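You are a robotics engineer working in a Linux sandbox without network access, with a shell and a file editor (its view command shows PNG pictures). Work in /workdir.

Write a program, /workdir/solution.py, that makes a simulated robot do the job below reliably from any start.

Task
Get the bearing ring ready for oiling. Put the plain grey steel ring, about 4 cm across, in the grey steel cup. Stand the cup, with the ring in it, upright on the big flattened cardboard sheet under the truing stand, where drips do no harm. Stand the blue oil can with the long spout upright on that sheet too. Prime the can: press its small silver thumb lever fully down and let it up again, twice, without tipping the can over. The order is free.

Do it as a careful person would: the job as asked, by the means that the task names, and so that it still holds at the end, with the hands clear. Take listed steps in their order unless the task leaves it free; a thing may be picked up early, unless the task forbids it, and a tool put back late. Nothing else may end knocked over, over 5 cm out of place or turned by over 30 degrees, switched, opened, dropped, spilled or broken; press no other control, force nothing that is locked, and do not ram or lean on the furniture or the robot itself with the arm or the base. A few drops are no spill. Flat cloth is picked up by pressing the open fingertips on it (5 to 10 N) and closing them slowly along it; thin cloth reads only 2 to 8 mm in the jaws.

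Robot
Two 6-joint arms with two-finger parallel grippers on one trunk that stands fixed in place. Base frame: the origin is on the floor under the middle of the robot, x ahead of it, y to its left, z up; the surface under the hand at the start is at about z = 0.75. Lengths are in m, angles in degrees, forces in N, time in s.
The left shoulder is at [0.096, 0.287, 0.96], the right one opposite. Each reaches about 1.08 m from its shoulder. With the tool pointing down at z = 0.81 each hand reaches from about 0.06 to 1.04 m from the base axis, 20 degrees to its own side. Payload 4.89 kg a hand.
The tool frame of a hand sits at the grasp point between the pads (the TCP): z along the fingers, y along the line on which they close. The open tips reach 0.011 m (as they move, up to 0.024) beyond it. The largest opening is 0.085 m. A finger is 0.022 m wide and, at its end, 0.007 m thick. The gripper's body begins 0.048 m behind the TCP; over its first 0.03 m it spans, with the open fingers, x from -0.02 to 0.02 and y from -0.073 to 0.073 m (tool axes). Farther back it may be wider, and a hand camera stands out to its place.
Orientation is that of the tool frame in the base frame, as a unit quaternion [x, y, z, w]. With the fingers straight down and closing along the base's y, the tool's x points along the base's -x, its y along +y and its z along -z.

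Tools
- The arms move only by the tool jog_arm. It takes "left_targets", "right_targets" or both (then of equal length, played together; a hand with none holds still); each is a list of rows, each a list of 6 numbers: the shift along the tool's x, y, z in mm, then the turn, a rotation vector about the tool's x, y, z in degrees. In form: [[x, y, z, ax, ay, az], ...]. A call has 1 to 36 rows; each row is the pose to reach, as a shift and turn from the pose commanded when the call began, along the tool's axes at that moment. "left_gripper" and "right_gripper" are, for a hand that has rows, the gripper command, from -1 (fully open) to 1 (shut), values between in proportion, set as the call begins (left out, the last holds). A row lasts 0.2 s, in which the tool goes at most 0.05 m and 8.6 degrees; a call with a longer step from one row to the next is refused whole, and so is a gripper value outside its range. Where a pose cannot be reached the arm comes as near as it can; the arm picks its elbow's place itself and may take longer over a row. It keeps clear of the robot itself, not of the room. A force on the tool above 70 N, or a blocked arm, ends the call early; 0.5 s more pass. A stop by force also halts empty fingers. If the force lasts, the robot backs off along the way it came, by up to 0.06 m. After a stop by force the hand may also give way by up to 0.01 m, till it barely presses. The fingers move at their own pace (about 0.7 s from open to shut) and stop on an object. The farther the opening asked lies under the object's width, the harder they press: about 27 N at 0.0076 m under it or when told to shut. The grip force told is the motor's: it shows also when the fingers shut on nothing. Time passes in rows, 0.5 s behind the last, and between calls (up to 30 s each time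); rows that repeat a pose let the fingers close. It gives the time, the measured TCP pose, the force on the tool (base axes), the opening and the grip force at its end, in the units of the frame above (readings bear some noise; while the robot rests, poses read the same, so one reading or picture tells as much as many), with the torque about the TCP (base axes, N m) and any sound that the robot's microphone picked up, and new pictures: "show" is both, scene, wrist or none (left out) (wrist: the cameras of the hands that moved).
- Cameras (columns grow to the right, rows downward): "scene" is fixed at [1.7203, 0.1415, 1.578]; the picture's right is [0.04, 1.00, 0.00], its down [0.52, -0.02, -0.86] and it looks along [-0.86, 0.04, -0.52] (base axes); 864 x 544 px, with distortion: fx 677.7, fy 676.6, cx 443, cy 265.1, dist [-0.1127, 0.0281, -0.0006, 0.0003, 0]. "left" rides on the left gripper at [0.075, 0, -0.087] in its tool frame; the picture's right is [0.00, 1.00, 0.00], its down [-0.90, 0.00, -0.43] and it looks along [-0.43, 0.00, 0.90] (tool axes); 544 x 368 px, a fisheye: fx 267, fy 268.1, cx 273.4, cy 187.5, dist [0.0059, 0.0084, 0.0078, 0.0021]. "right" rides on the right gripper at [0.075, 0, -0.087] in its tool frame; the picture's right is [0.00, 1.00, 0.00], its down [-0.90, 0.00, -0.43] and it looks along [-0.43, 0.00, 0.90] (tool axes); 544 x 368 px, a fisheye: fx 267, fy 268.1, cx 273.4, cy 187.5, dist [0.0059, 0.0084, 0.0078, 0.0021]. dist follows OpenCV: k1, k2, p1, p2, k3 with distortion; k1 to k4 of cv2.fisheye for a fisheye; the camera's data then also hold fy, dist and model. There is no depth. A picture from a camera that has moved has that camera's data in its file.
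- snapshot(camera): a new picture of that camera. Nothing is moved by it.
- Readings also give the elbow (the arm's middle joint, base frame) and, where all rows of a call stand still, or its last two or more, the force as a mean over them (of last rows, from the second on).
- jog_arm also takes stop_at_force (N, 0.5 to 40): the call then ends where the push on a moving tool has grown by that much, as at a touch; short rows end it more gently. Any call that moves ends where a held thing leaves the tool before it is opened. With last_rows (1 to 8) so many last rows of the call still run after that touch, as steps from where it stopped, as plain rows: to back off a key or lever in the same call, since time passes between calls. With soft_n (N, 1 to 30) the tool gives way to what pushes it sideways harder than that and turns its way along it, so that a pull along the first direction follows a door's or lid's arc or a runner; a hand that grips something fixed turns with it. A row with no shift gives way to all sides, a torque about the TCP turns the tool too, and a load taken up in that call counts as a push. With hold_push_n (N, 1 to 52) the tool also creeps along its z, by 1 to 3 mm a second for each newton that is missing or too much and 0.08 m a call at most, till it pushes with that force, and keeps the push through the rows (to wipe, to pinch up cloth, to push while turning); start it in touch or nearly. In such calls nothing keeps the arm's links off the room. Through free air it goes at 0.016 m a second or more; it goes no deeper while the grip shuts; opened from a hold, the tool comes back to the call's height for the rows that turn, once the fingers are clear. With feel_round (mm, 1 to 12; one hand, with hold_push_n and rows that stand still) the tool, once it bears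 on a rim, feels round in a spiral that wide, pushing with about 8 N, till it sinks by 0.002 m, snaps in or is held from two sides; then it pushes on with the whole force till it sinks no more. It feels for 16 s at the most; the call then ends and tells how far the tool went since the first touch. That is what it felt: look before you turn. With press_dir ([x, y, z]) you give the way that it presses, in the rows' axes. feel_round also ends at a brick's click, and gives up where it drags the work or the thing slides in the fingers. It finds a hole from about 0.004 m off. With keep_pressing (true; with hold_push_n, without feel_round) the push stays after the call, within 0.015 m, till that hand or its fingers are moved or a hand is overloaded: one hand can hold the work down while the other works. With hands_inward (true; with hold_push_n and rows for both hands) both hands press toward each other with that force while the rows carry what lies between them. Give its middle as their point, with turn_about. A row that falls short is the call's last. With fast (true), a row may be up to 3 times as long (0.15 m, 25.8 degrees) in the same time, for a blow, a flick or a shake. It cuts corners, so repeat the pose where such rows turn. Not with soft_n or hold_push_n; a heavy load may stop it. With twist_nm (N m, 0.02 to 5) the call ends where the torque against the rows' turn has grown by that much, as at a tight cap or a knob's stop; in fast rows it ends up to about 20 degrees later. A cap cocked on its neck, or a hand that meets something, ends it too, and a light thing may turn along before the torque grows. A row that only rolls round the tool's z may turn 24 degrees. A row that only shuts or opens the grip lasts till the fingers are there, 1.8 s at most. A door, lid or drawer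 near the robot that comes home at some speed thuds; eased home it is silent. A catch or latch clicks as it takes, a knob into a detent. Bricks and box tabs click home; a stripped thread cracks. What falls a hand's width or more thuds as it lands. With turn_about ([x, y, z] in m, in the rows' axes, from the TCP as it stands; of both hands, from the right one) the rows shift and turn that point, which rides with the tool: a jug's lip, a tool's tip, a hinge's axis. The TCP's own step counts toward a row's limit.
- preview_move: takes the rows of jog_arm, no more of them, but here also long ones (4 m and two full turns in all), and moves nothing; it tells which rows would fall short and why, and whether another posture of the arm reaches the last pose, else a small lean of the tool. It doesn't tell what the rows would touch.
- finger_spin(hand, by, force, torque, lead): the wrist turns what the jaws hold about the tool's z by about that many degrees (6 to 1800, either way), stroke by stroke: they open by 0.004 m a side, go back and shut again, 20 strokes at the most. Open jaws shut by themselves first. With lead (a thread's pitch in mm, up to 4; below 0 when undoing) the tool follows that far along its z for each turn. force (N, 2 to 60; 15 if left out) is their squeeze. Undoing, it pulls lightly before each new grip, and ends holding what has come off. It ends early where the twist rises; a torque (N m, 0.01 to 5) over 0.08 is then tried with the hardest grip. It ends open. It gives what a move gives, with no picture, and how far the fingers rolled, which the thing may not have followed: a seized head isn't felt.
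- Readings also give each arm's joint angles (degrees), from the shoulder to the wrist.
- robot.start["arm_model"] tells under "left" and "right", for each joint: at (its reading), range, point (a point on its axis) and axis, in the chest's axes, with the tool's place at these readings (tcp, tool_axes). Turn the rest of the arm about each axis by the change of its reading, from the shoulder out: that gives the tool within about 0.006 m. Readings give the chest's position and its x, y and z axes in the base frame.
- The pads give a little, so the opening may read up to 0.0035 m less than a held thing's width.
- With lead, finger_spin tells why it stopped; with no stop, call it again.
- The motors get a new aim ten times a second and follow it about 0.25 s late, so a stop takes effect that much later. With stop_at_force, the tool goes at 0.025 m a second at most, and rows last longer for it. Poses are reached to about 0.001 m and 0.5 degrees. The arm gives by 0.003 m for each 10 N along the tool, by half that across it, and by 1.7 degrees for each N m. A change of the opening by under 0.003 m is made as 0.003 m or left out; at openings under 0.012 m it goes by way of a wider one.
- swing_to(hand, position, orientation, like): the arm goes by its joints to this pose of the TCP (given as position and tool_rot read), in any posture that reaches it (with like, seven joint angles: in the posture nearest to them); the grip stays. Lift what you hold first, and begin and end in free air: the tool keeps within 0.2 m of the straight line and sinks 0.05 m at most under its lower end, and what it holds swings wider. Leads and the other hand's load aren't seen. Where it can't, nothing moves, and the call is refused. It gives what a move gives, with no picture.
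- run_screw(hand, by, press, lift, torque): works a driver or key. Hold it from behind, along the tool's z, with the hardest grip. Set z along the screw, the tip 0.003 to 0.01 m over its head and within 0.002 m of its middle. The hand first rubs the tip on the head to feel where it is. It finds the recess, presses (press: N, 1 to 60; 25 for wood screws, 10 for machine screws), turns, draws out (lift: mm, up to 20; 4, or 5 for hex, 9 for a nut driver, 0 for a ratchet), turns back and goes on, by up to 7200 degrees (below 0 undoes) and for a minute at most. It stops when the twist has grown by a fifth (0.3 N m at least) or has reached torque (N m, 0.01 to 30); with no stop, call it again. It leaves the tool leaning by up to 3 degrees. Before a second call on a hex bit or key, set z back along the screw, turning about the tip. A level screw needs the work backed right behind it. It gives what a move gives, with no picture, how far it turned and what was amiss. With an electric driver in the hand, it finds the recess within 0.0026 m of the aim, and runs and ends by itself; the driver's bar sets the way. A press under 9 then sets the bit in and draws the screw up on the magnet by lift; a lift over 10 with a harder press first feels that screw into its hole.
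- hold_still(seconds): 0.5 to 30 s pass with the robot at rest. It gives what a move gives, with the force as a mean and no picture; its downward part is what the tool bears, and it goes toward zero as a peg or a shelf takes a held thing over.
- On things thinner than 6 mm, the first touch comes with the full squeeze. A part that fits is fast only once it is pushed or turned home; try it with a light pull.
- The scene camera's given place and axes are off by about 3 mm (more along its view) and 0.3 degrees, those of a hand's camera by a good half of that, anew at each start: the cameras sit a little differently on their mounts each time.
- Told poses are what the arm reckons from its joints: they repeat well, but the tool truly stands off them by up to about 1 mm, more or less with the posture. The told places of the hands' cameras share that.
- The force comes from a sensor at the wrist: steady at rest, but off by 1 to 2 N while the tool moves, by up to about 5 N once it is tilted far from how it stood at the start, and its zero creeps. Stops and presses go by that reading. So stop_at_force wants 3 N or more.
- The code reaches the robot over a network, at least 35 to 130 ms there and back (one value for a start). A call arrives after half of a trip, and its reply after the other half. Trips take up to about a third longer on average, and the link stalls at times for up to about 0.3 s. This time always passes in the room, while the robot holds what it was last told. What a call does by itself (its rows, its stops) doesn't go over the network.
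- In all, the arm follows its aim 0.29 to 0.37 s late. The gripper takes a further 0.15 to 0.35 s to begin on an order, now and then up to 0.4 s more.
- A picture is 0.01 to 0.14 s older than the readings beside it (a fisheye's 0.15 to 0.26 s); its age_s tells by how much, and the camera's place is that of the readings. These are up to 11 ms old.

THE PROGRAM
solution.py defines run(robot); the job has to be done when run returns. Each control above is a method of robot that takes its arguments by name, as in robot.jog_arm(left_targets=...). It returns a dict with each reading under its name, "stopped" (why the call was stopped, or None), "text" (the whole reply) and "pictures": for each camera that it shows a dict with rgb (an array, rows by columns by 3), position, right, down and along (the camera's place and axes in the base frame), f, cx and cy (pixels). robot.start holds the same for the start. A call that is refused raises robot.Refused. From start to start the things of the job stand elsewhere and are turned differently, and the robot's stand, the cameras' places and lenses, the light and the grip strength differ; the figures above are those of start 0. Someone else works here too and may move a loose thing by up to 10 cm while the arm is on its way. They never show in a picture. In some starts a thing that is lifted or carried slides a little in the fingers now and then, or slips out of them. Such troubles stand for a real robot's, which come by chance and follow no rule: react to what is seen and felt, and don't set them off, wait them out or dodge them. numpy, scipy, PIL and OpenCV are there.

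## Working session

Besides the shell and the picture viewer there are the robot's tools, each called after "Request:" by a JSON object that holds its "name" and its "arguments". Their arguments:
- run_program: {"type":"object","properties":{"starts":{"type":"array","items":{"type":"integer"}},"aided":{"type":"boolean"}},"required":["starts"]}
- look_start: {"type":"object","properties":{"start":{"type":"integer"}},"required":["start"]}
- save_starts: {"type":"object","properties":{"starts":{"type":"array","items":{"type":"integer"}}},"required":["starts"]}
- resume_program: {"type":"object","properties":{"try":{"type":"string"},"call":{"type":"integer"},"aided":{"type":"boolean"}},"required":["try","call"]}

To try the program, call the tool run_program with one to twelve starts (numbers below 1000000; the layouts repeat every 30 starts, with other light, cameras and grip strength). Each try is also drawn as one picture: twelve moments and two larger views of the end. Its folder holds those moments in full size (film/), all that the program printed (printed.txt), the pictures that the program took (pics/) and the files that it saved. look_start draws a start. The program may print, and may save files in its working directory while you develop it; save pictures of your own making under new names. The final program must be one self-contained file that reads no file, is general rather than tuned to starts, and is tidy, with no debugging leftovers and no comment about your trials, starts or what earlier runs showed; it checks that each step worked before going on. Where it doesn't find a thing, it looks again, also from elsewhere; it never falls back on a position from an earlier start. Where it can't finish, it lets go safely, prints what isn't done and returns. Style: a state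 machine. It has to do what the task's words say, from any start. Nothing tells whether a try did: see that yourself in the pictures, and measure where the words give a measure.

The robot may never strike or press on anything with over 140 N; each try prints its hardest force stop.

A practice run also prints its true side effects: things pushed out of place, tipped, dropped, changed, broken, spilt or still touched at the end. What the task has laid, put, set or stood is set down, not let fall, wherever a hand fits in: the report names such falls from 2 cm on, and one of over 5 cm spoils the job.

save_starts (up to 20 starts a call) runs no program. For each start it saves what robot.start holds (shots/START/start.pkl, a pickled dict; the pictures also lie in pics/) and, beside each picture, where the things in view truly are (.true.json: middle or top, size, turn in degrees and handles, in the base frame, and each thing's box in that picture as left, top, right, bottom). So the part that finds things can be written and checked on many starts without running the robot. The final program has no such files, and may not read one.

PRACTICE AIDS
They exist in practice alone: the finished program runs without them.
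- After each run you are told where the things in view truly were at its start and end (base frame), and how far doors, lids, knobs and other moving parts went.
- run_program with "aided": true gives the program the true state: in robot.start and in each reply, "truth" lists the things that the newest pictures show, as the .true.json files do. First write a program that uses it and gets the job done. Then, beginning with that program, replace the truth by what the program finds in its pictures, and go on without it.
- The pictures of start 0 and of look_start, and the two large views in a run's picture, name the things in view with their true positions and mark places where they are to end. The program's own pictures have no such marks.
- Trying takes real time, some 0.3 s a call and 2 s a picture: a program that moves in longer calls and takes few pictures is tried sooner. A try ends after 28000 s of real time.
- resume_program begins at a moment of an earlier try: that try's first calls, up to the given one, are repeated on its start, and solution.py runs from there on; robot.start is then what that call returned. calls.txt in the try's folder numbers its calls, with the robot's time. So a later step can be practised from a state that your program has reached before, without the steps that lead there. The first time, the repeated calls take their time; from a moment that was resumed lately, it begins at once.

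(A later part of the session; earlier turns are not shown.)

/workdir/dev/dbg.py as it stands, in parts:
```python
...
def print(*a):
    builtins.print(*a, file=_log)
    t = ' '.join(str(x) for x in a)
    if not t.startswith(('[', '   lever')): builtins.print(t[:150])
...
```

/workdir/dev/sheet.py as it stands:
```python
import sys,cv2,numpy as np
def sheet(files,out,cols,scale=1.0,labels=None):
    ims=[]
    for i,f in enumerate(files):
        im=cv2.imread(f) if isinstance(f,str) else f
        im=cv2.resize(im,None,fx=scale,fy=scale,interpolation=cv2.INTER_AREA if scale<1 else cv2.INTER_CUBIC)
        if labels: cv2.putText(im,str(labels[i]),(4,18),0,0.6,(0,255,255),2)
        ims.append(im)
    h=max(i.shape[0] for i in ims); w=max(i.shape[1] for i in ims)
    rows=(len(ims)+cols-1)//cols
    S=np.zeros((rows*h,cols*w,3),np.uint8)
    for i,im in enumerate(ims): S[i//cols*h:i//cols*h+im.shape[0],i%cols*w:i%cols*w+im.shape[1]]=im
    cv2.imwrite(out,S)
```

Request:
{"name": "run_program", "arguments": {"starts": [44,45,46,47,48,49,50,51]}}

```text
start 44: the program ran to its end; ended at 262 s after 138 calls; force stops 0; side effects: none; picture: runs/011_start44/film.png
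truly, at the start (base frame, m): bearing ring middle [0.257, 0.114, 0.753], turned 117.0 degrees; steel soaking cup middle [0.392, 0.04, 0.78], turned 17.0 degrees; flattened carton middle [0.834, 0.227, 0.752], turned -90.0 degrees; oil can middle [0.378, -0.198, 0.837], turned 75.0 degrees; oil can thumb lever middle [0.362, -0.255, 0.873], turned to -0.0 degrees (shut 0.0, open 22.0); spoke nipple middle [0.761, 0.269, 1.145], turned to -20.0 degrees (shut 720.0, open -900.0); spoke nipple middle [0.755, 0.268, 1.102], turned to -75.0 degrees (shut 720.0, open -900.0); spoke nipple middle [0.759, 0.272, 1.059], turned to -220.0 degrees (shut 720.0, open -900.0); right feeler screw middle [0.753, 0.225, 1.021], turned to -0.0 degrees (shut 2160.0, open -1440.0); left feeler screw middle [0.758, 0.319, 1.026], turned to 0.0 degrees (shut 2160.0, open -1440.0); spoke nipple middle [0.831, 0.256, 1.251], turned to -360.0 degrees (shut 720.0, open -900.0); gauge arm middle [0.828, 0.281, 0.917], turned to 0.5 degrees (shut 0.0, open 32.0); spoke nipple middle [0.91, 0.25, 1.286], turned to -270.0 degrees (shut 720.0, open -900.0); black bicycle wheel middle [0.948, 0.257, 1.097], turned 87.0 degrees; black bicycle wheel axle middle [0.948, 0.257, 1.097], turned to -0.2 degrees (shut 0.0, open 360.0); wheel hub middle [0.948, 0.257, 1.097], turned to 0.4 degrees (shut 0.0, open 4.0)
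truly, at the end (base frame, m): bearing ring middle [0.632, 0.195, 0.761], turned 155.0 degrees; steel soaking cup middle [0.632, 0.194, 0.784], turned 18.0 degrees; flattened carton middle [0.836, 0.226, 0.752], turned -90.0 degrees; oil can middle [0.653, 0.031, 0.841], turned 0.0 degrees; oil can thumb lever middle [0.593, 0.032, 0.877], turned to -0.0 degrees (shut 0.0, open 22.0)
truly, parts that move: oil can thumb lever turns from 0 (shut) to 22 (open) degrees: -0 at the start, -0 to 22 on the way, -0 at the end; spoke nipple turns from 720 (shut) to -900 (open) degrees: -20 at the start, -20 to -20 on the way, -20 at the end; spoke nipple turns from 720 (shut) to -900 (open) degrees: -75 at the start, -75 to -75 on the way, -75 at the end; spoke nipple turns from 720 (shut) to -900 (open) degrees: -220 at the start, -220 to -220 on the way, -220 at the end; right feeler screw turns from 2160 (shut) to -1440 (open) degrees: -0 at the start, -0 to -0 on the way, -0 at the end; left feeler screw turns from 2160 (shut) to -1440 (open) degrees: 0 at the start, 0 to 0 on the way, 0 at the end; spoke nipple turns from 720 (shut) to -900 (open) degrees: -360 at the start, -360 to -360 on the way, -360 at the end; gauge arm turns from 0 (shut) to 32 (open) degrees: 0.5 at the start, 0.5 to 1 on the way, 1 at the end
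   SOUND ['heard: thud']
   SOUND ['heard: thud']
The ring is in the cup, the cup and the oil can stand on the sheet, and the can is primed.

start 45: the program ran to its end; ended at 279 s after 147 calls; force stops 0; side effects: none; picture: runs/011_start45/film.png
truly, at the start (base frame, m): bearing ring middle [0.492, 0.328, 0.753], turned -175.0 degrees; steel soaking cup middle [0.519, 0.163, 0.78], turned 122.0 degrees; flattened carton middle [0.934, 0.277, 0.752], turned -90.0 degrees; oil can middle [0.364, -0.21, 0.837], turned 109.0 degrees; oil can thumb lever middle [0.384, -0.267, 0.873], turned to -0.0 degrees (shut 0.0, open 22.0); spoke nipple middle [0.855, 0.318, 1.102], turned to -75.0 degrees (shut 720.0, open -900.0); spoke nipple middle [0.861, 0.319, 1.145], turned to -20.0 degrees (shut 720.0, open -900.0); spoke nipple middle [0.859, 0.322, 1.059], turned to -220.0 degrees (shut 720.0, open -900.0); spoke nipple middle [0.876, 0.313, 1.185], turned to -270.0 degrees (shut 720.0, open -900.0); right feeler screw middle [0.853, 0.275, 1.021], turned to -0.0 degrees (shut 2160.0, open -1440.0); thick cardboard core middle [0.699, -0.21, 0.787], turned -90.0 degrees; left feeler screw middle [0.858, 0.369, 1.026], turned to 0.0 degrees (shut 2160.0, open -1440.0); spoke nipple middle [0.9, 0.313, 1.221], turned to -60.0 degrees (shut 720.0, open -900.0); spoke nipple middle [0.931, 0.306, 1.251], turned to -360.0 degrees (shut 720.0, open -900.0); wrapped pink chain guard middle [0.836, -0.265, 0.813], turned -125.0 degrees; black seat pin middle [0.788, -0.238, 0.76], turned 136.0 degrees
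truly, at the end (base frame, m): bearing ring middle [0.731, 0.244, 0.761], turned -175.0 degrees; steel soaking cup middle [0.731, 0.245, 0.784], turned 120.0 degrees; flattened carton middle [0.937, 0.276, 0.752], turned -90.0 degrees; oil can middle [0.756, 0.081, 0.841], turned -1.0 degrees; oil can thumb lever middle [0.696, 0.082, 0.877], turned to -0.0 degrees (shut 0.0, open 22.0)
truly, parts that move: oil can thumb lever turns from 0 (shut) to 22 (open) degrees: -0 at the start, -0 to 22 on the way, -0 at the end; spoke nipple turns from 720 (shut) to -900 (open) degrees: -75 at the start, -75 to -75 on the way, -75 at the end; spoke nipple turns from 720 (shut) to -900 (open) degrees: -20 at the start, -20 to -20 on the way, -20 at the end; spoke nipple turns from 720 (shut) to -900 (open) degrees: -220 at the start, -220 to -220 on the way, -220 at the end; spoke nipple turns from 720 (shut) to -900 (open) degrees: -270 at the start, -270 to -270 on the way, -270 at the end; right feeler screw turns from 2160 (shut) to -1440 (open) degrees: -0 at the start, -0 to -0 on the way, -0 at the end; left feeler screw turns from 2160 (shut) to -1440 (open) degrees: 0 at the start, 0 to 0 on the way, 0 at the end; spoke nipple turns from 720 (shut) to -900 (open) degrees: -60 at the start, -60 to -60 on the way, -60 at the end
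   SOUND ['heard: thud']
   SOUND ['heard: thud']
The ring is in the cup, the cup and the oil can stand on the sheet, and the can is primed.

start 46: the program ran to its end; ended at 268 s after 137 calls; force stops 0; side effects: none; picture: runs/011_start46/film.png
truly, at the start (base frame, m): bearing ring middle [0.368, 0.338, 0.753], turned -137.0 degrees; steel soaking cup middle [0.471, 0.133, 0.78], turned -171.0 degrees; flattened carton middle [0.884, 0.326, 0.752], turned -90.0 degrees; oil can middle [0.417, -0.104, 0.837], turned 107.0 degrees; oil can thumb lever middle [0.434, -0.161, 0.873], turned to -0.0 degrees (shut 0.0, open 22.0); spoke nipple middle [0.809, 0.372, 1.059], turned to -220.0 degrees (shut 720.0, open -900.0); left feeler screw middle [0.808, 0.419, 1.026], turned to 0.0 degrees (shut 2160.0, open -1440.0); right feeler screw middle [0.803, 0.325, 1.021], turned to -0.0 degrees (shut 2160.0, open -1440.0); gauge arm middle [0.878, 0.38, 0.917], turned to 0.5 degrees (shut 0.0, open 32.0); thick cardboard core middle [0.649, -0.16, 0.787], turned -90.0 degrees; purple hanger packet middle [0.747, 0.451, 0.758], turned -174.0 degrees; spoke nipple middle [0.621, -0.299, 0.805], turned to 0.0 degrees (shut 720.0, open -900.0); spoke nipple middle [0.584, -0.322, 0.809], turned to 0.0 degrees (shut 720.0, open -900.0); wrapped pink chain guard middle [0.786, -0.215, 0.813], turned -125.0 degrees; black seat pin middle [0.738, -0.188, 0.76], turned 136.0 degrees; black bicycle wheel middle [0.999, 0.357, 1.097], turned 87.0 degrees
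truly, at the end (base frame, m): bearing ring middle [0.682, 0.285, 0.761], turned -141.0 degrees; steel soaking cup middle [0.68, 0.286, 0.784], turned -175.0 degrees; flattened carton middle [0.886, 0.326, 0.752], turned -90.0 degrees; oil can middle [0.706, 0.122, 0.841], turned -1.0 degrees; oil can thumb lever middle [0.646, 0.123, 0.877], turned to -0.0 degrees (shut 0.0, open 22.0)
truly, parts that move: oil can thumb lever turns from 0 (shut) to 22 (open) degrees: -0 at the start, -0 to 22 on the way, -0 at the end; spoke nipple turns from 720 (shut) to -900 (open) degrees: -220 at the start, -220 to -220 on the way, -220 at the end; left feeler screw turns from 2160 (shut) to -1440 (open) degrees: 0 at the start, 0 to 0 on the way, 0 at the end; right feeler screw turns from 2160 (shut) to -1440 (open) degrees: -0 at the start, -0 to -0 on the way, -0 at the end; gauge arm turns from 0 (shut) to 32 (open) degrees: 0.5 at the start, 0.5 to 1.2 on the way, 1.2 at the end; spoke nipple turns from 720 (shut) to -900 (open) degrees: 0 at the start, 0 to 0 on the way, 0 at the end; spoke nipple turns from 720 (shut) to -900 (open) degrees: 0 at the start, 0 to 0 on the way, 0 at the end; spoke nipple turns from 720 (shut) to -900 (open) degrees: 0 at the start, 0 to 0 on the way, 0 at the end
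   SOUND ['heard: thud']
   SOUND ['heard: thud']
The ring is in the cup, the cup and the oil can stand on the sheet, and the can is primed.

start 47: the program ran to its end; ended at 330 s after 179 calls; force stops 0; side effects: none; picture: runs/011_start47/film.png
truly, at the start (base frame, m): bearing ring middle [0.538, 0.186, 0.753], turned 72.0 degrees; steel soaking cup middle [0.421, 0.123, 0.78], turned 149.0 degrees; flattened carton middle [0.934, 0.126, 0.752], turned -90.0 degrees; oil can middle [0.48, -0.219, 0.837], turned 83.0 degrees; oil can thumb lever middle [0.472, -0.279, 0.873], turned to -0.0 degrees (shut 0.0, open 22.0); left feeler screw middle [0.858, 0.219, 1.026], turned to 0.0 degrees (shut 2160.0, open -1440.0); right feeler screw middle [0.853, 0.125, 1.021], turned to -0.0 degrees (shut 2160.0, open -1440.0); thick cardboard core middle [0.699, -0.36, 0.787], turned -90.0 degrees; spoke nipple middle [0.932, 0.156, 1.251], turned to -360.0 degrees (shut 720.0, open -900.0)
truly, at the end (base frame, m): bearing ring middle [0.73, 0.074, 0.761], turned 50.0 degrees; steel soaking cup middle [0.731, 0.09, 0.784], turned 149.0 degrees; flattened carton middle [0.937, 0.126, 0.752], turned -90.0 degrees; oil can middle [0.757, -0.073, 0.841], turned 0.0 degrees; oil can thumb lever middle [0.697, -0.073, 0.877], turned to -0.0 degrees (shut 0.0, open 22.0)
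truly, parts that move: oil can thumb lever turns from 0 (shut) to 22 (open) degrees: -0 at the start, -0 to 22 on the way, -0 at the end; left feeler screw turns from 2160 (shut) to -1440 (open) degrees: 0 at the start, 0 to 0 on the way, 0 at the end; right feeler screw turns from 2160 (shut) to -1440 (open) degrees: -0 at the start, -0 to -0 on the way, -0 at the end; spoke nipple turns from 720 (shut) to -900 (open) degrees: -360 at the start, -360 to -40 on the way, -360 at the end; spoke nipple turns from 720 (shut) to -900 (open) degrees: 0 at the start, 0 to 0 on the way, 0 at the end; spoke nipple turns from 720 (shut) to -900 (open) degrees: 0 at the start, 0 to 0 on the way, 0 at the end; spoke nipple turns from 720 (shut) to -900 (open) degrees: 0 at the start, 0 to 0 on the way, 0 at the end; spoke nipple turns from 720 (shut) to -900 (open) degrees: 0 at the start, 0 to 0 on the way, 0 at the end
   SOUND ['heard: thud']
   SOUND ['heard: thud']
While trying to put the ring in the cup: the fingers did not get hold of it.
   STOP stopped in row 5 (left hand): the held thing left the tool; the commanded pose is now the measured one 
While trying to put the ring in the cup: it slipped out of the fingers.
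The ring is in the cup, the cup and the oil can stand on the sheet, and the can is primed.

start 48: the program ran to its end; ended at 277 s after 142 calls; force stops 0; side effects: none; picture: runs/011_start48/film.png
truly, at the start (base frame, m): bearing ring middle [0.6, 0.344, 0.753], turned -142.0 degrees; steel soaking cup middle [0.417, 0.265, 0.78], turned -121.0 degrees; flattened carton middle [0.984, 0.326, 0.752], turned -90.0 degrees; oil can middle [0.451, -0.026, 0.837], turned 39.0 degrees; oil can thumb lever middle [0.404, -0.063, 0.873], turned to -0.0 degrees (shut 0.0, open 22.0)
truly, at the end (base frame, m): bearing ring middle [0.781, 0.291, 0.761], turned -153.0 degrees; steel soaking cup middle [0.781, 0.29, 0.784], turned -124.0 degrees; flattened carton middle [0.986, 0.326, 0.752], turned -90.0 degrees; oil can middle [0.808, 0.125, 0.841], turned 0.0 degrees; oil can thumb lever middle [0.748, 0.124, 0.877], turned to -0.0 degrees (shut 0.0, open 22.0)
truly, parts that move: oil can thumb lever turns from 0 (shut) to 22 (open) degrees: -0 at the start, -0 to 22 on the way, -0 at the end; spoke nipple turns from 720 (shut) to -900 (open) degrees: 0 at the start, 0 to 0 on the way, 0 at the end; spoke nipple turns from 720 (shut) to -900 (open) degrees: 0 at the start, 0 to 0 on the way, 0 at the end; spoke nipple turns from 720 (shut) to -900 (open) degrees: 0 at the start, 0 to 0 on the way, 0 at the end; spoke nipple turns from 720 (shut) to -900 (open) degrees: 0 at the start, 0 to 0 on the way, 0 at the end; spoke nipple turns from 720 (shut) to -900 (open) degrees: 0 at the start, 0 to 0 on the way, 0 at the end; spoke nipple turns from 720 (shut) to -900 (open) degrees: 0 at the start, 0 to 0 on the way, 0 at the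 end; spoke nipple turns from 720 (shut) to -900 (open) degrees: 0 at the start, 0 to 0 on the way, 0 at the end
   SOUND ['heard: thud']
   SOUND ['heard: thud']
The ring is in the cup, the cup and the oil can stand on the sheet, and the can is primed.

start 49: the program ran to its end; ended at 290 s after 154 calls; force stops 0; side effects: none; picture: runs/011_start49/film.png
truly, at the start (base frame, m): bearing ring middle [0.42, 0.37, 0.753], turned 28.0 degrees; steel soaking cup middle [0.401, 0.072, 0.78], turned -142.0 degrees; flattened carton middle [0.834, 0.226, 0.752], turned -90.0 degrees; oil can middle [0.409, -0.18, 0.837], turned 117.0 degrees; oil can thumb lever middle [0.436, -0.233, 0.873], turned to -0.0 degrees (shut 0.0, open 22.0); spoke nipple middle [0.759, 0.272, 1.059], turned to -220.0 degrees (shut 720.0, open -900.0); left feeler screw middle [0.758, 0.319, 1.026], turned to 0.0 degrees (shut 2160.0, open -1440.0); right feeler screw middle [0.753, 0.225, 1.021], turned to -0.0 degrees (shut 2160.0, open -1440.0); spoke nipple middle [0.773, 0.27, 1.018], turned to -40.0 degrees (shut 720.0, open -900.0); thick cardboard core middle [0.599, -0.26, 0.787], turned -90.0 degrees; spoke nipple middle [0.795, 0.273, 0.98], turned to -15.0 degrees (shut 720.0, open -900.0); spoke nipple middle [0.825, 0.27, 0.949], turned to -190.0 degrees (shut 720.0, open -900.0); wrapped pink chain guard middle [0.736, -0.315, 0.813], turned -125.0 degrees; black seat pin middle [0.688, -0.288, 0.76], turned 136.0 degrees; gauge arm middle [0.828, 0.28, 0.917], turned to 0.5 degrees (shut 0.0, open 32.0); pipe wrench middle [0.751, -0.123, 0.763], turned -167.0 degrees
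truly, at the end (base frame, m): bearing ring middle [0.634, 0.19, 0.761], turned 20.0 degrees; steel soaking cup middle [0.632, 0.193, 0.784], turned -146.0 degrees; flattened carton middle [0.836, 0.226, 0.752], turned -90.0 degrees; oil can middle [0.659, 0.03, 0.841], turned -1.0 degrees; oil can thumb lever middle [0.599, 0.031, 0.877], turned to -0.0 degrees (shut 0.0, open 22.0)
truly, parts that move: oil can thumb lever turns from 0 (shut) to 22 (open) degrees: -0 at the start, -0 to 22 on the way, -0 at the end; spoke nipple turns from 720 (shut) to -900 (open) degrees: -220 at the start, -220 to -220 on the way, -220 at the end; left feeler screw turns from 2160 (shut) to -1440 (open) degrees: 0 at the start, 0 to 0 on the way, 0 at the end; right feeler screw turns from 2160 (shut) to -1440 (open) degrees: -0 at the start, -0 to -0 on the way, -0 at the end; spoke nipple turns from 720 (shut) to -900 (open) degrees: -40 at the start, -40 to -40 on the way, -40 at the end; spoke nipple turns from 720 (shut) to -900 (open) degrees: -15 at the start, -15 to -15 on the way, -15 at the end; spoke nipple turns from 720 (shut) to -900 (open) degrees: -190 at the start, -190 to -190 on the way, -190 at the end; gauge arm turns from 0 (shut) to 32 (open) degrees: 0.5 at the start, 0.5 to 0.9 on the way, 0.9 at the end
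   STOP stopped in row 4 (left hand): the held thing left the tool; the commanded pose is now the measured one 
While trying to stand the oil can on the sheet: it slipped out of the fingers.
   SOUND ['heard: thud']
   SOUND ['heard: thud']
The ring is in the cup, the cup and the oil can stand on the sheet, and the can is primed.

start 50: the program ran to its end; ended at 262 s after 136 calls; force stops 0; side effects: none; picture: runs/011_start50/film.png
truly, at the start (base frame, m): bearing ring middle [0.32, 0.3, 0.753], turned 38.0 degrees; steel soaking cup middle [0.463, 0.364, 0.78], turned 44.0 degrees; flattened carton middle [0.884, 0.377, 0.752], turned -90.0 degrees; oil can middle [0.442, 0.087, 0.837], turned -98.0 degrees; oil can thumb lever middle [0.45, 0.147, 0.873], turned to -0.0 degrees (shut 0.0, open 22.0); left feeler screw middle [0.808, 0.469, 1.026], turned to 0.0 degrees (shut 2160.0, open -1440.0); right feeler screw middle [0.803, 0.375, 1.021], turned to -0.0 degrees (shut 2160.0, open -1440.0); thick cardboard core middle [0.649, -0.11, 0.787], turned -90.0 degrees; spoke nipple middle [0.826, 0.413, 1.185], turned to -270.0 degrees (shut 720.0, open -900.0); purple hanger packet middle [0.747, 0.501, 0.758], turned -174.0 degrees
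truly, at the end (base frame, m): bearing ring middle [0.683, 0.337, 0.761], turned 31.0 degrees; steel soaking cup middle [0.684, 0.338, 0.784], turned 42.0 degrees; flattened carton middle [0.886, 0.377, 0.752], turned -90.0 degrees; oil can middle [0.713, 0.176, 0.841], turned 1.0 degrees; oil can thumb lever middle [0.653, 0.175, 0.877], turned to -0.0 degrees (shut 0.0, open 22.0)
truly, parts that move: oil can thumb lever turns from 0 (shut) to 22 (open) degrees: -0 at the start, -0 to 22 on the way, -0 at the end; left feeler screw turns from 2160 (shut) to -1440 (open) degrees: 0 at the start, 0 to 0 on the way, 0 at the end; right feeler screw turns from 2160 (shut) to -1440 (open) degrees: -0 at the start, -0 to -0 on the way, -0 at the end; spoke nipple turns from 720 (shut) to -900 (open) degrees: -270 at the start, -270 to -220 on the way, -220 at the end; spoke nipple turns from 720 (shut) to -900 (open) degrees: -75 at the start, -75 to -75 on the way, -75 at the end; spoke nipple turns from 720 (shut) to -900 (open) degrees: -220 at the start, -220 to -220 on the way, -220 at the end; spoke nipple turns from 720 (shut) to -900 (open) degrees: -270 at the start, -270 to -270 on the way, -270 at the end; spoke nipple turns from 720 (shut) to -900 (open) degrees: -60 at the start, -60 to -60 on the way, -60 at the end
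   SOUND ['heard: thud']
The ring is in the cup, the cup and the oil can stand on the sheet, and the can is primed.

start 51: the program ran to its end; ended at 296 s after 149 calls; force stops 0; side effects: none; picture: runs/011_start51/film.png
truly, at the start (base frame, m): bearing ring middle [0.284, 0.006, 0.753], turned -140.0 degrees; steel soaking cup middle [0.443, -0.17, 0.78], turned -43.0 degrees; flattened carton middle [0.884, 0.176, 0.752], turned -90.0 degrees; oil can middle [0.376, 0.013, 0.837], turned 90.0 degrees; oil can thumb lever middle [0.376, -0.047, 0.873], turned to -0.0 degrees (shut 0.0, open 22.0); spoke nipple middle [0.805, 0.217, 1.102], turned to -75.0 degrees (shut 720.0, open -900.0); spoke nipple middle [0.811, 0.218, 1.145], turned to -20.0 degrees (shut 720.0, open -900.0); right feeler screw middle [0.803, 0.175, 1.021], turned to -0.0 degrees (shut 2160.0, open -1440.0); spoke nipple middle [0.809, 0.222, 1.059], turned to -220.0 degrees (shut 720.0, open -900.0); spoke nipple middle [0.826, 0.213, 1.185], turned to -270.0 degrees (shut 720.0, open -900.0); left feeler screw middle [0.808, 0.269, 1.026], turned to 0.0 degrees (shut 2160.0, open -1440.0); thick cardboard core middle [0.649, -0.31, 0.787], turned -90.0 degrees; gauge arm middle [0.878, 0.23, 0.917], turned to 0.5 degrees (shut 0.0, open 32.0)
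truly, at the end (base frame, m): bearing ring middle [0.684, 0.139, 0.761], turned -144.0 degrees; steel soaking cup middle [0.685, 0.141, 0.784], turned -45.0 degrees; flattened carton middle [0.887, 0.176, 0.752], turned -90.0 degrees; oil can middle [0.711, -0.025, 0.841], turned -1.0 degrees; oil can thumb lever middle [0.651, -0.023, 0.877], turned to -0.0 degrees (shut 0.0, open 22.0)
truly, parts that move: oil can thumb lever turns from 0 (shut) to 22 (open) degrees: -0 at the start, -0 to 22 on the way, -0 at the end; spoke nipple turns from 720 (shut) to -900 (open) degrees: -75 at the start, -75 to -75 on the way, -75 at the end; spoke nipple turns from 720 (shut) to -900 (open) degrees: -20 at the start, -20 to -20 on the way, -20 at the end; right feeler screw turns from 2160 (shut) to -1440 (open) degrees: -0 at the start, -0 to -0 on the way, -0 at the end; spoke nipple turns from 720 (shut) to -900 (open) degrees: -220 at the start, -220 to -220 on the way, -220 at the end; spoke nipple turns from 720 (shut) to -900 (open) degrees: -270 at the start, -270 to -270 on the way, -270 at the end; left feeler screw turns from 2160 (shut) to -1440 (open) degrees: 0 at the start, 0 to 0 on the way, 0 at the end; gauge arm turns from 0 (shut) to 32 (open) degrees: 0.5 at the start, 0.5 to 0.9 on the way, 0.9 at the end
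   SOUND ['heard: thud']
   SOUND ['heard: thud']
The ring is in the cup, the cup and the oil can stand on the sheet, and the can is primed.
```

```bash
cd /workdir; grep -v "lever [0-9u]" runs/011_start47/trace.txt | sed -n '13,34p' | cut -c1-165; echo; grep -v "lever [0-9u]" runs/011_start49/trace.txt | head -16 | cut -c1-165; for s in 44 45 46 47 48 49 50 51; do grep "lever [0-9]" runs/011_start$s/trace.txt | awk '{if($3>m){m=$3;z=$2}} END{printf "%s max %s at %s; ", "'$s'", m,z}'; done; sed -n '95,140p' runs/011_start47/calls.txt | tr '\n' ';'
```

```text
   SOUND ['heard: thud']
[  179] press     prime l w0.0851 [0.6816, -0.0756, 0.2304, -0.5725] | cup(0.421 0.120 q1.00) ring(0.539 0.185 q0.28) can(0.741 -0.076 q0.94 h-0)
[  179] plan      ring  l w0.0851 [0.6816, -0.0756, 0.2304, -0.5725] | cup(0.421 0.120 q1.00) ring(0.539 0.185 q0.28) can(0.741 -0.076 q0.94 h-0)
[  184] aim       ring  l w0.0851 [0.5401, 0.1835, 0.1007, 0.3438] | cup(0.421 0.120 q1.00) ring(0.539 0.183 q0.22) can(0.741 -0.076 q0.94 h-0)
While trying to put the ring in the cup: the fingers did not get hold of it.
[  198] grasp     ring  l w0.0000 [0.5387, 0.1829, 0.0249, 0.2292] | cup(0.421 0.120 q1.00) ring(0.539 0.183 q0.22) can(0.741 -0.076 q0.94 h-0)
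[  206] let_go    ring  l w0.0851 [0.5387, 0.182, 0.2299, 0.2292] | cup(0.421 0.120 q1.00) ring(0.539 0.183 q0.22) can(0.741 -0.076 q0.94 h-0)
[  208] check     ring  l w0.0851 [0.5387, 0.1818, 0.2299, 0.2292] | cup(0.421 0.120 q1.00) can(0.741 -0.076 q0.94 h-0) ring(0.593 0.149 q0.18)
[  208] plan      ring  l w0.0851 [0.5387, 0.1818, 0.2299, 0.2292] | cup(0.421 0.120 q1.00) can(0.741 -0.076 q0.94 h-0) ring(0.593 0.149 q0.18)
[  211] aim       ring  l w0.0851 [0.5918, 0.1493, 0.1002, 0.1145] | cup(0.421 0.120 q1.00) can(0.741 -0.076 q0.94 h-0) ring(0.591 0.150 q0.23)
[  226] grasp     ring  l w0.0347 [0.5917, 0.1493, 0.0251, -0.4584] | cup(0.421 0.120 q1.00) can(0.741 -0.076 q0.94 h-0) ring(0.591 0.150 q0.23)
   STOP stopped in row 5 (left hand): the held thing left the tool; the commanded pose is now the measured one 
While trying to put the ring in the cup: it slipped out of the fingers.
[  228] carry     ring  l w0.0000 [0.5913, 0.1499, 0.067, 0.1146] | cup(0.421 0.120 q1.00) can(0.741 -0.076 q0.94 h-0) ring(0.591 0.150 q0.23)
[  235] let_go    ring  l w0.0851 [0.5916, 0.15, 0.2292, 0.1146] | cup(0.421 0.120 q1.00) can(0.741 -0.076 q0.94 h-0) ring(0.591 0.150 q0.23)
[  236] check     ring  l w0.0851 [0.5916, 0.1501, 0.23, 0.1146] | cup(0.421 0.120 q1.00) can(0.741 -0.076 q0.94 h-0) ring(0.590 0.149 q0.17)
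[  236] plan      ring  l w0.0851 [0.5916, 0.1501, 0.23, 0.1146] | cup(0.421 0.120 q1.00) can(0.741 -0.076 q0.94 h-0) ring(0.590 0.149 q0.17)
[  240] aim       ring  l w0.0851 [0.5906, 0.1499, 0.0994, 0.1145] | cup(0.421 0.120 q1.00) can(0.741 -0.076 q0.94 h-0) ring(0.591 0.150 q0.23)
[  254] grasp     ring  l w0.0347 [0.5902, 0.1506, 0.0244, 0.229] | cup(0.421 0.120 q1.00) can(0.741 -0.076 q0.94 h-0) ring(0.591 0.150 q0.23)
[  262] carry     ring  l w0.0347 [0.4207, 0.1198, 0.0993, 0.229] | cup(0.421 0.120 q1.00) can(0.741 -0.076 q0.94 h-0) ring(0.591 0.150 q0.23)
[  266] align     ring  l w0.0347 [0.4209, 0.1202, 0.1003, -0.344] | cup(0.421 0.120 q0.96) can(0.741 -0.076 q0.94 h-0) ring(0.591 0.150 q0.23)
[  274] set_down  ring  l w0.0347 [0.42, 0.1202, 0.042, -0.344] | cup(0.421 0.120 q0.96) can(0.741 -0.076 q0.94 h-0) ring(0.591 0.150 q0.23)

[   15] survey    can   l w0.0853 [0.421, 0.3601, 0.4003, -0.1405] | can(0.415 -0.193 q0.96 h116) cup(0.399 0.072 q1.00) ring(0.419 0.372 q0.21)
[   15] plan      can   l w0.0853 [0.421, 0.3601, 0.4003, -0.1405] | can(0.415 -0.193 q0.96 h116) cup(0.399 0.072 q1.00) ring(0.419 0.372 q0.21)
[   25] aim       can   l w0.0853 [0.4188, -0.1963, 0.2057, 101.195] | can(0.419 -0.197 q0.94 h117) cup(0.399 0.072 q1.00) ring(0.419 0.372 q0.21)
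[   40] grasp     can   l w0.0329 [0.4187, -0.1964, 0.1114, 101.1953] | can(0.419 -0.197 q0.94 h117) cup(0.399 0.072 q1.00) ring(0.419 0.372 q0.21)
   STOP stopped in row 4 (left hand): the held thing left the tool; the commanded pose is now the measured one 
While trying to stand the oil can on the sheet: it slipped out of the fingers.
[   42] carry     can   l w0.0071 [0.4199, -0.1962, 0.1322, 101.1955] | can(0.419 -0.197 q0.94 h117) cup(0.399 0.072 q1.00) ring(0.419 0.372 q0.21)
[   48] let_go    can   l w0.0849 [0.4194, -0.1968, 0.2302, 101.1955] | can(0.419 -0.197 q0.94 h117) cup(0.399 0.072 q1.00) ring(0.419 0.372 q0.21)
[   50] check     can   l w0.0849 [0.4194, -0.1968, 0.2302, 101.1955] | cup(0.399 0.072 q1.00) ring(0.419 0.372 q0.21) can(0.422 -0.196 q0.94 h102)
[   50] plan      can   l w0.0849 [0.4194, -0.1968, 0.2302, 101.1955] | cup(0.399 0.072 q1.00) ring(0.419 0.372 q0.21) can(0.422 -0.196 q0.94 h102)
[   52] aim       can   l w0.0849 [0.4224, -0.196, 0.2045, 93.8887] | cup(0.399 0.072 q1.00) ring(0.419 0.372 q0.21) can(0.422 -0.196 q0.94 h102)
[   67] grasp     can   l w0.0335 [0.4216, -0.1959, 0.1112, 93.8104] | cup(0.399 0.072 q1.00) ring(0.419 0.372 q0.21) can(0.422 -0.196 q0.94 h102)
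[   77] carry     can   l w0.0335 [0.6317, 0.032, 0.1307, -7.9102] | cup(0.399 0.072 q1.00) ring(0.419 0.372 q0.21) can(0.422 -0.196 q0.94 h102)
[   79] set_down  can   l w0.0335 [0.632, 0.032, 0.1153, -7.9102] | cup(0.399 0.072 q1.00) ring(0.419 0.372 q0.21) can(0.422 -0.196 q0.94 h102)
[   85] let_go    can   l w0.0849 [0.6317, 0.032, 0.23, -7.9103] | cup(0.399 0.072 q1.00) ring(0.419 0.372 q0.21) can(0.422 -0.196 q0.94 h102)
[   87] check     can   l w0.0849 [0.6317, 0.0319, 0.23, -7.91] | cup(0.399 0.072 q1.00) ring(0.419 0.372 q0.21) can(0.632 0.029 q0.94 h-1)
44 max 34.7 at 0.1359; 45 max 45.7 at 0.1360; 46 max 32.0 at 0.1349; 47 max 42.8 at 0.1362; 48 max 38.2 at 0.1351; 49 max 30.2 at 0.1345; 50 max 36.1 at 0.1359; 51 max 48.8 at 0.1351; 95 172.8 s jog_arm;96 174.4 s jog_arm;97 176.1 s jog_arm;98 178.6 s jog_arm;99 178.7 s preview_move;100 181.5 s jog_arm;101 181.6 s snapshot;102 183.5 s jog_arm;103 183.6 s snapshot;104 185.9 s jog_arm;105 187.2 s jog_arm;106 192.3 s jog_arm;107 194.7 s jog_arm;108 196.2 s jog_arm;109 198.4 s jog_arm;110 200.7 s jog_arm;111 203.9 s jog_arm;112 206.2 s jog_arm;113 207.5 s jog_arm;114 207.5 s snapshot;115 207.7 s preview_move;116 209.2 s jog_arm;117 209.2 s snapshot;118 211.2 s jog_arm;119 211.2 s snapshot;120 213.6 s jog_arm;121 214.9 s jog_arm;122 219.9 s jog_arm;123 222.4 s jog_arm;124 223.9 s jog_arm;125 226.1 s jog_arm;126 227.6 s jog_arm;127 229.9 s jog_arm;128 232.8 s jog_arm;129 235.0 s jog_arm;130 236.3 s jog_arm;131 236.3 s snapshot;132 236.5 s preview_move;133 237.8 s jog_arm;134 237.8 s snapshot;135 239.8 s jog_arm;136 239.8 s snapshot;137 242.0 s jog_arm;138 243.2 s jog_arm;139 248.3 s jog_arm;140 250.8 s jog_arm;
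```

```bash
cd /workdir/dev; cat > show.py <<'E'
import sys,glob,os
from sheet import sheet
d=glob.glob('../runs/'+sys.argv[1])[0]; a,b=int(sys.argv[2]),int(sys.argv[3])
f=[x for x in sorted(glob.glob(d+'/pics/*.png')) if a<=int(os.path.basename(x)[:3])<=b and 'scene' not in x]
sheet(f,'../view/a.png',4,0.7,[os.path.basename(x) for x in f]); print(len(f))
E
python show.py 011_start47 100 200
```

```text
12
```

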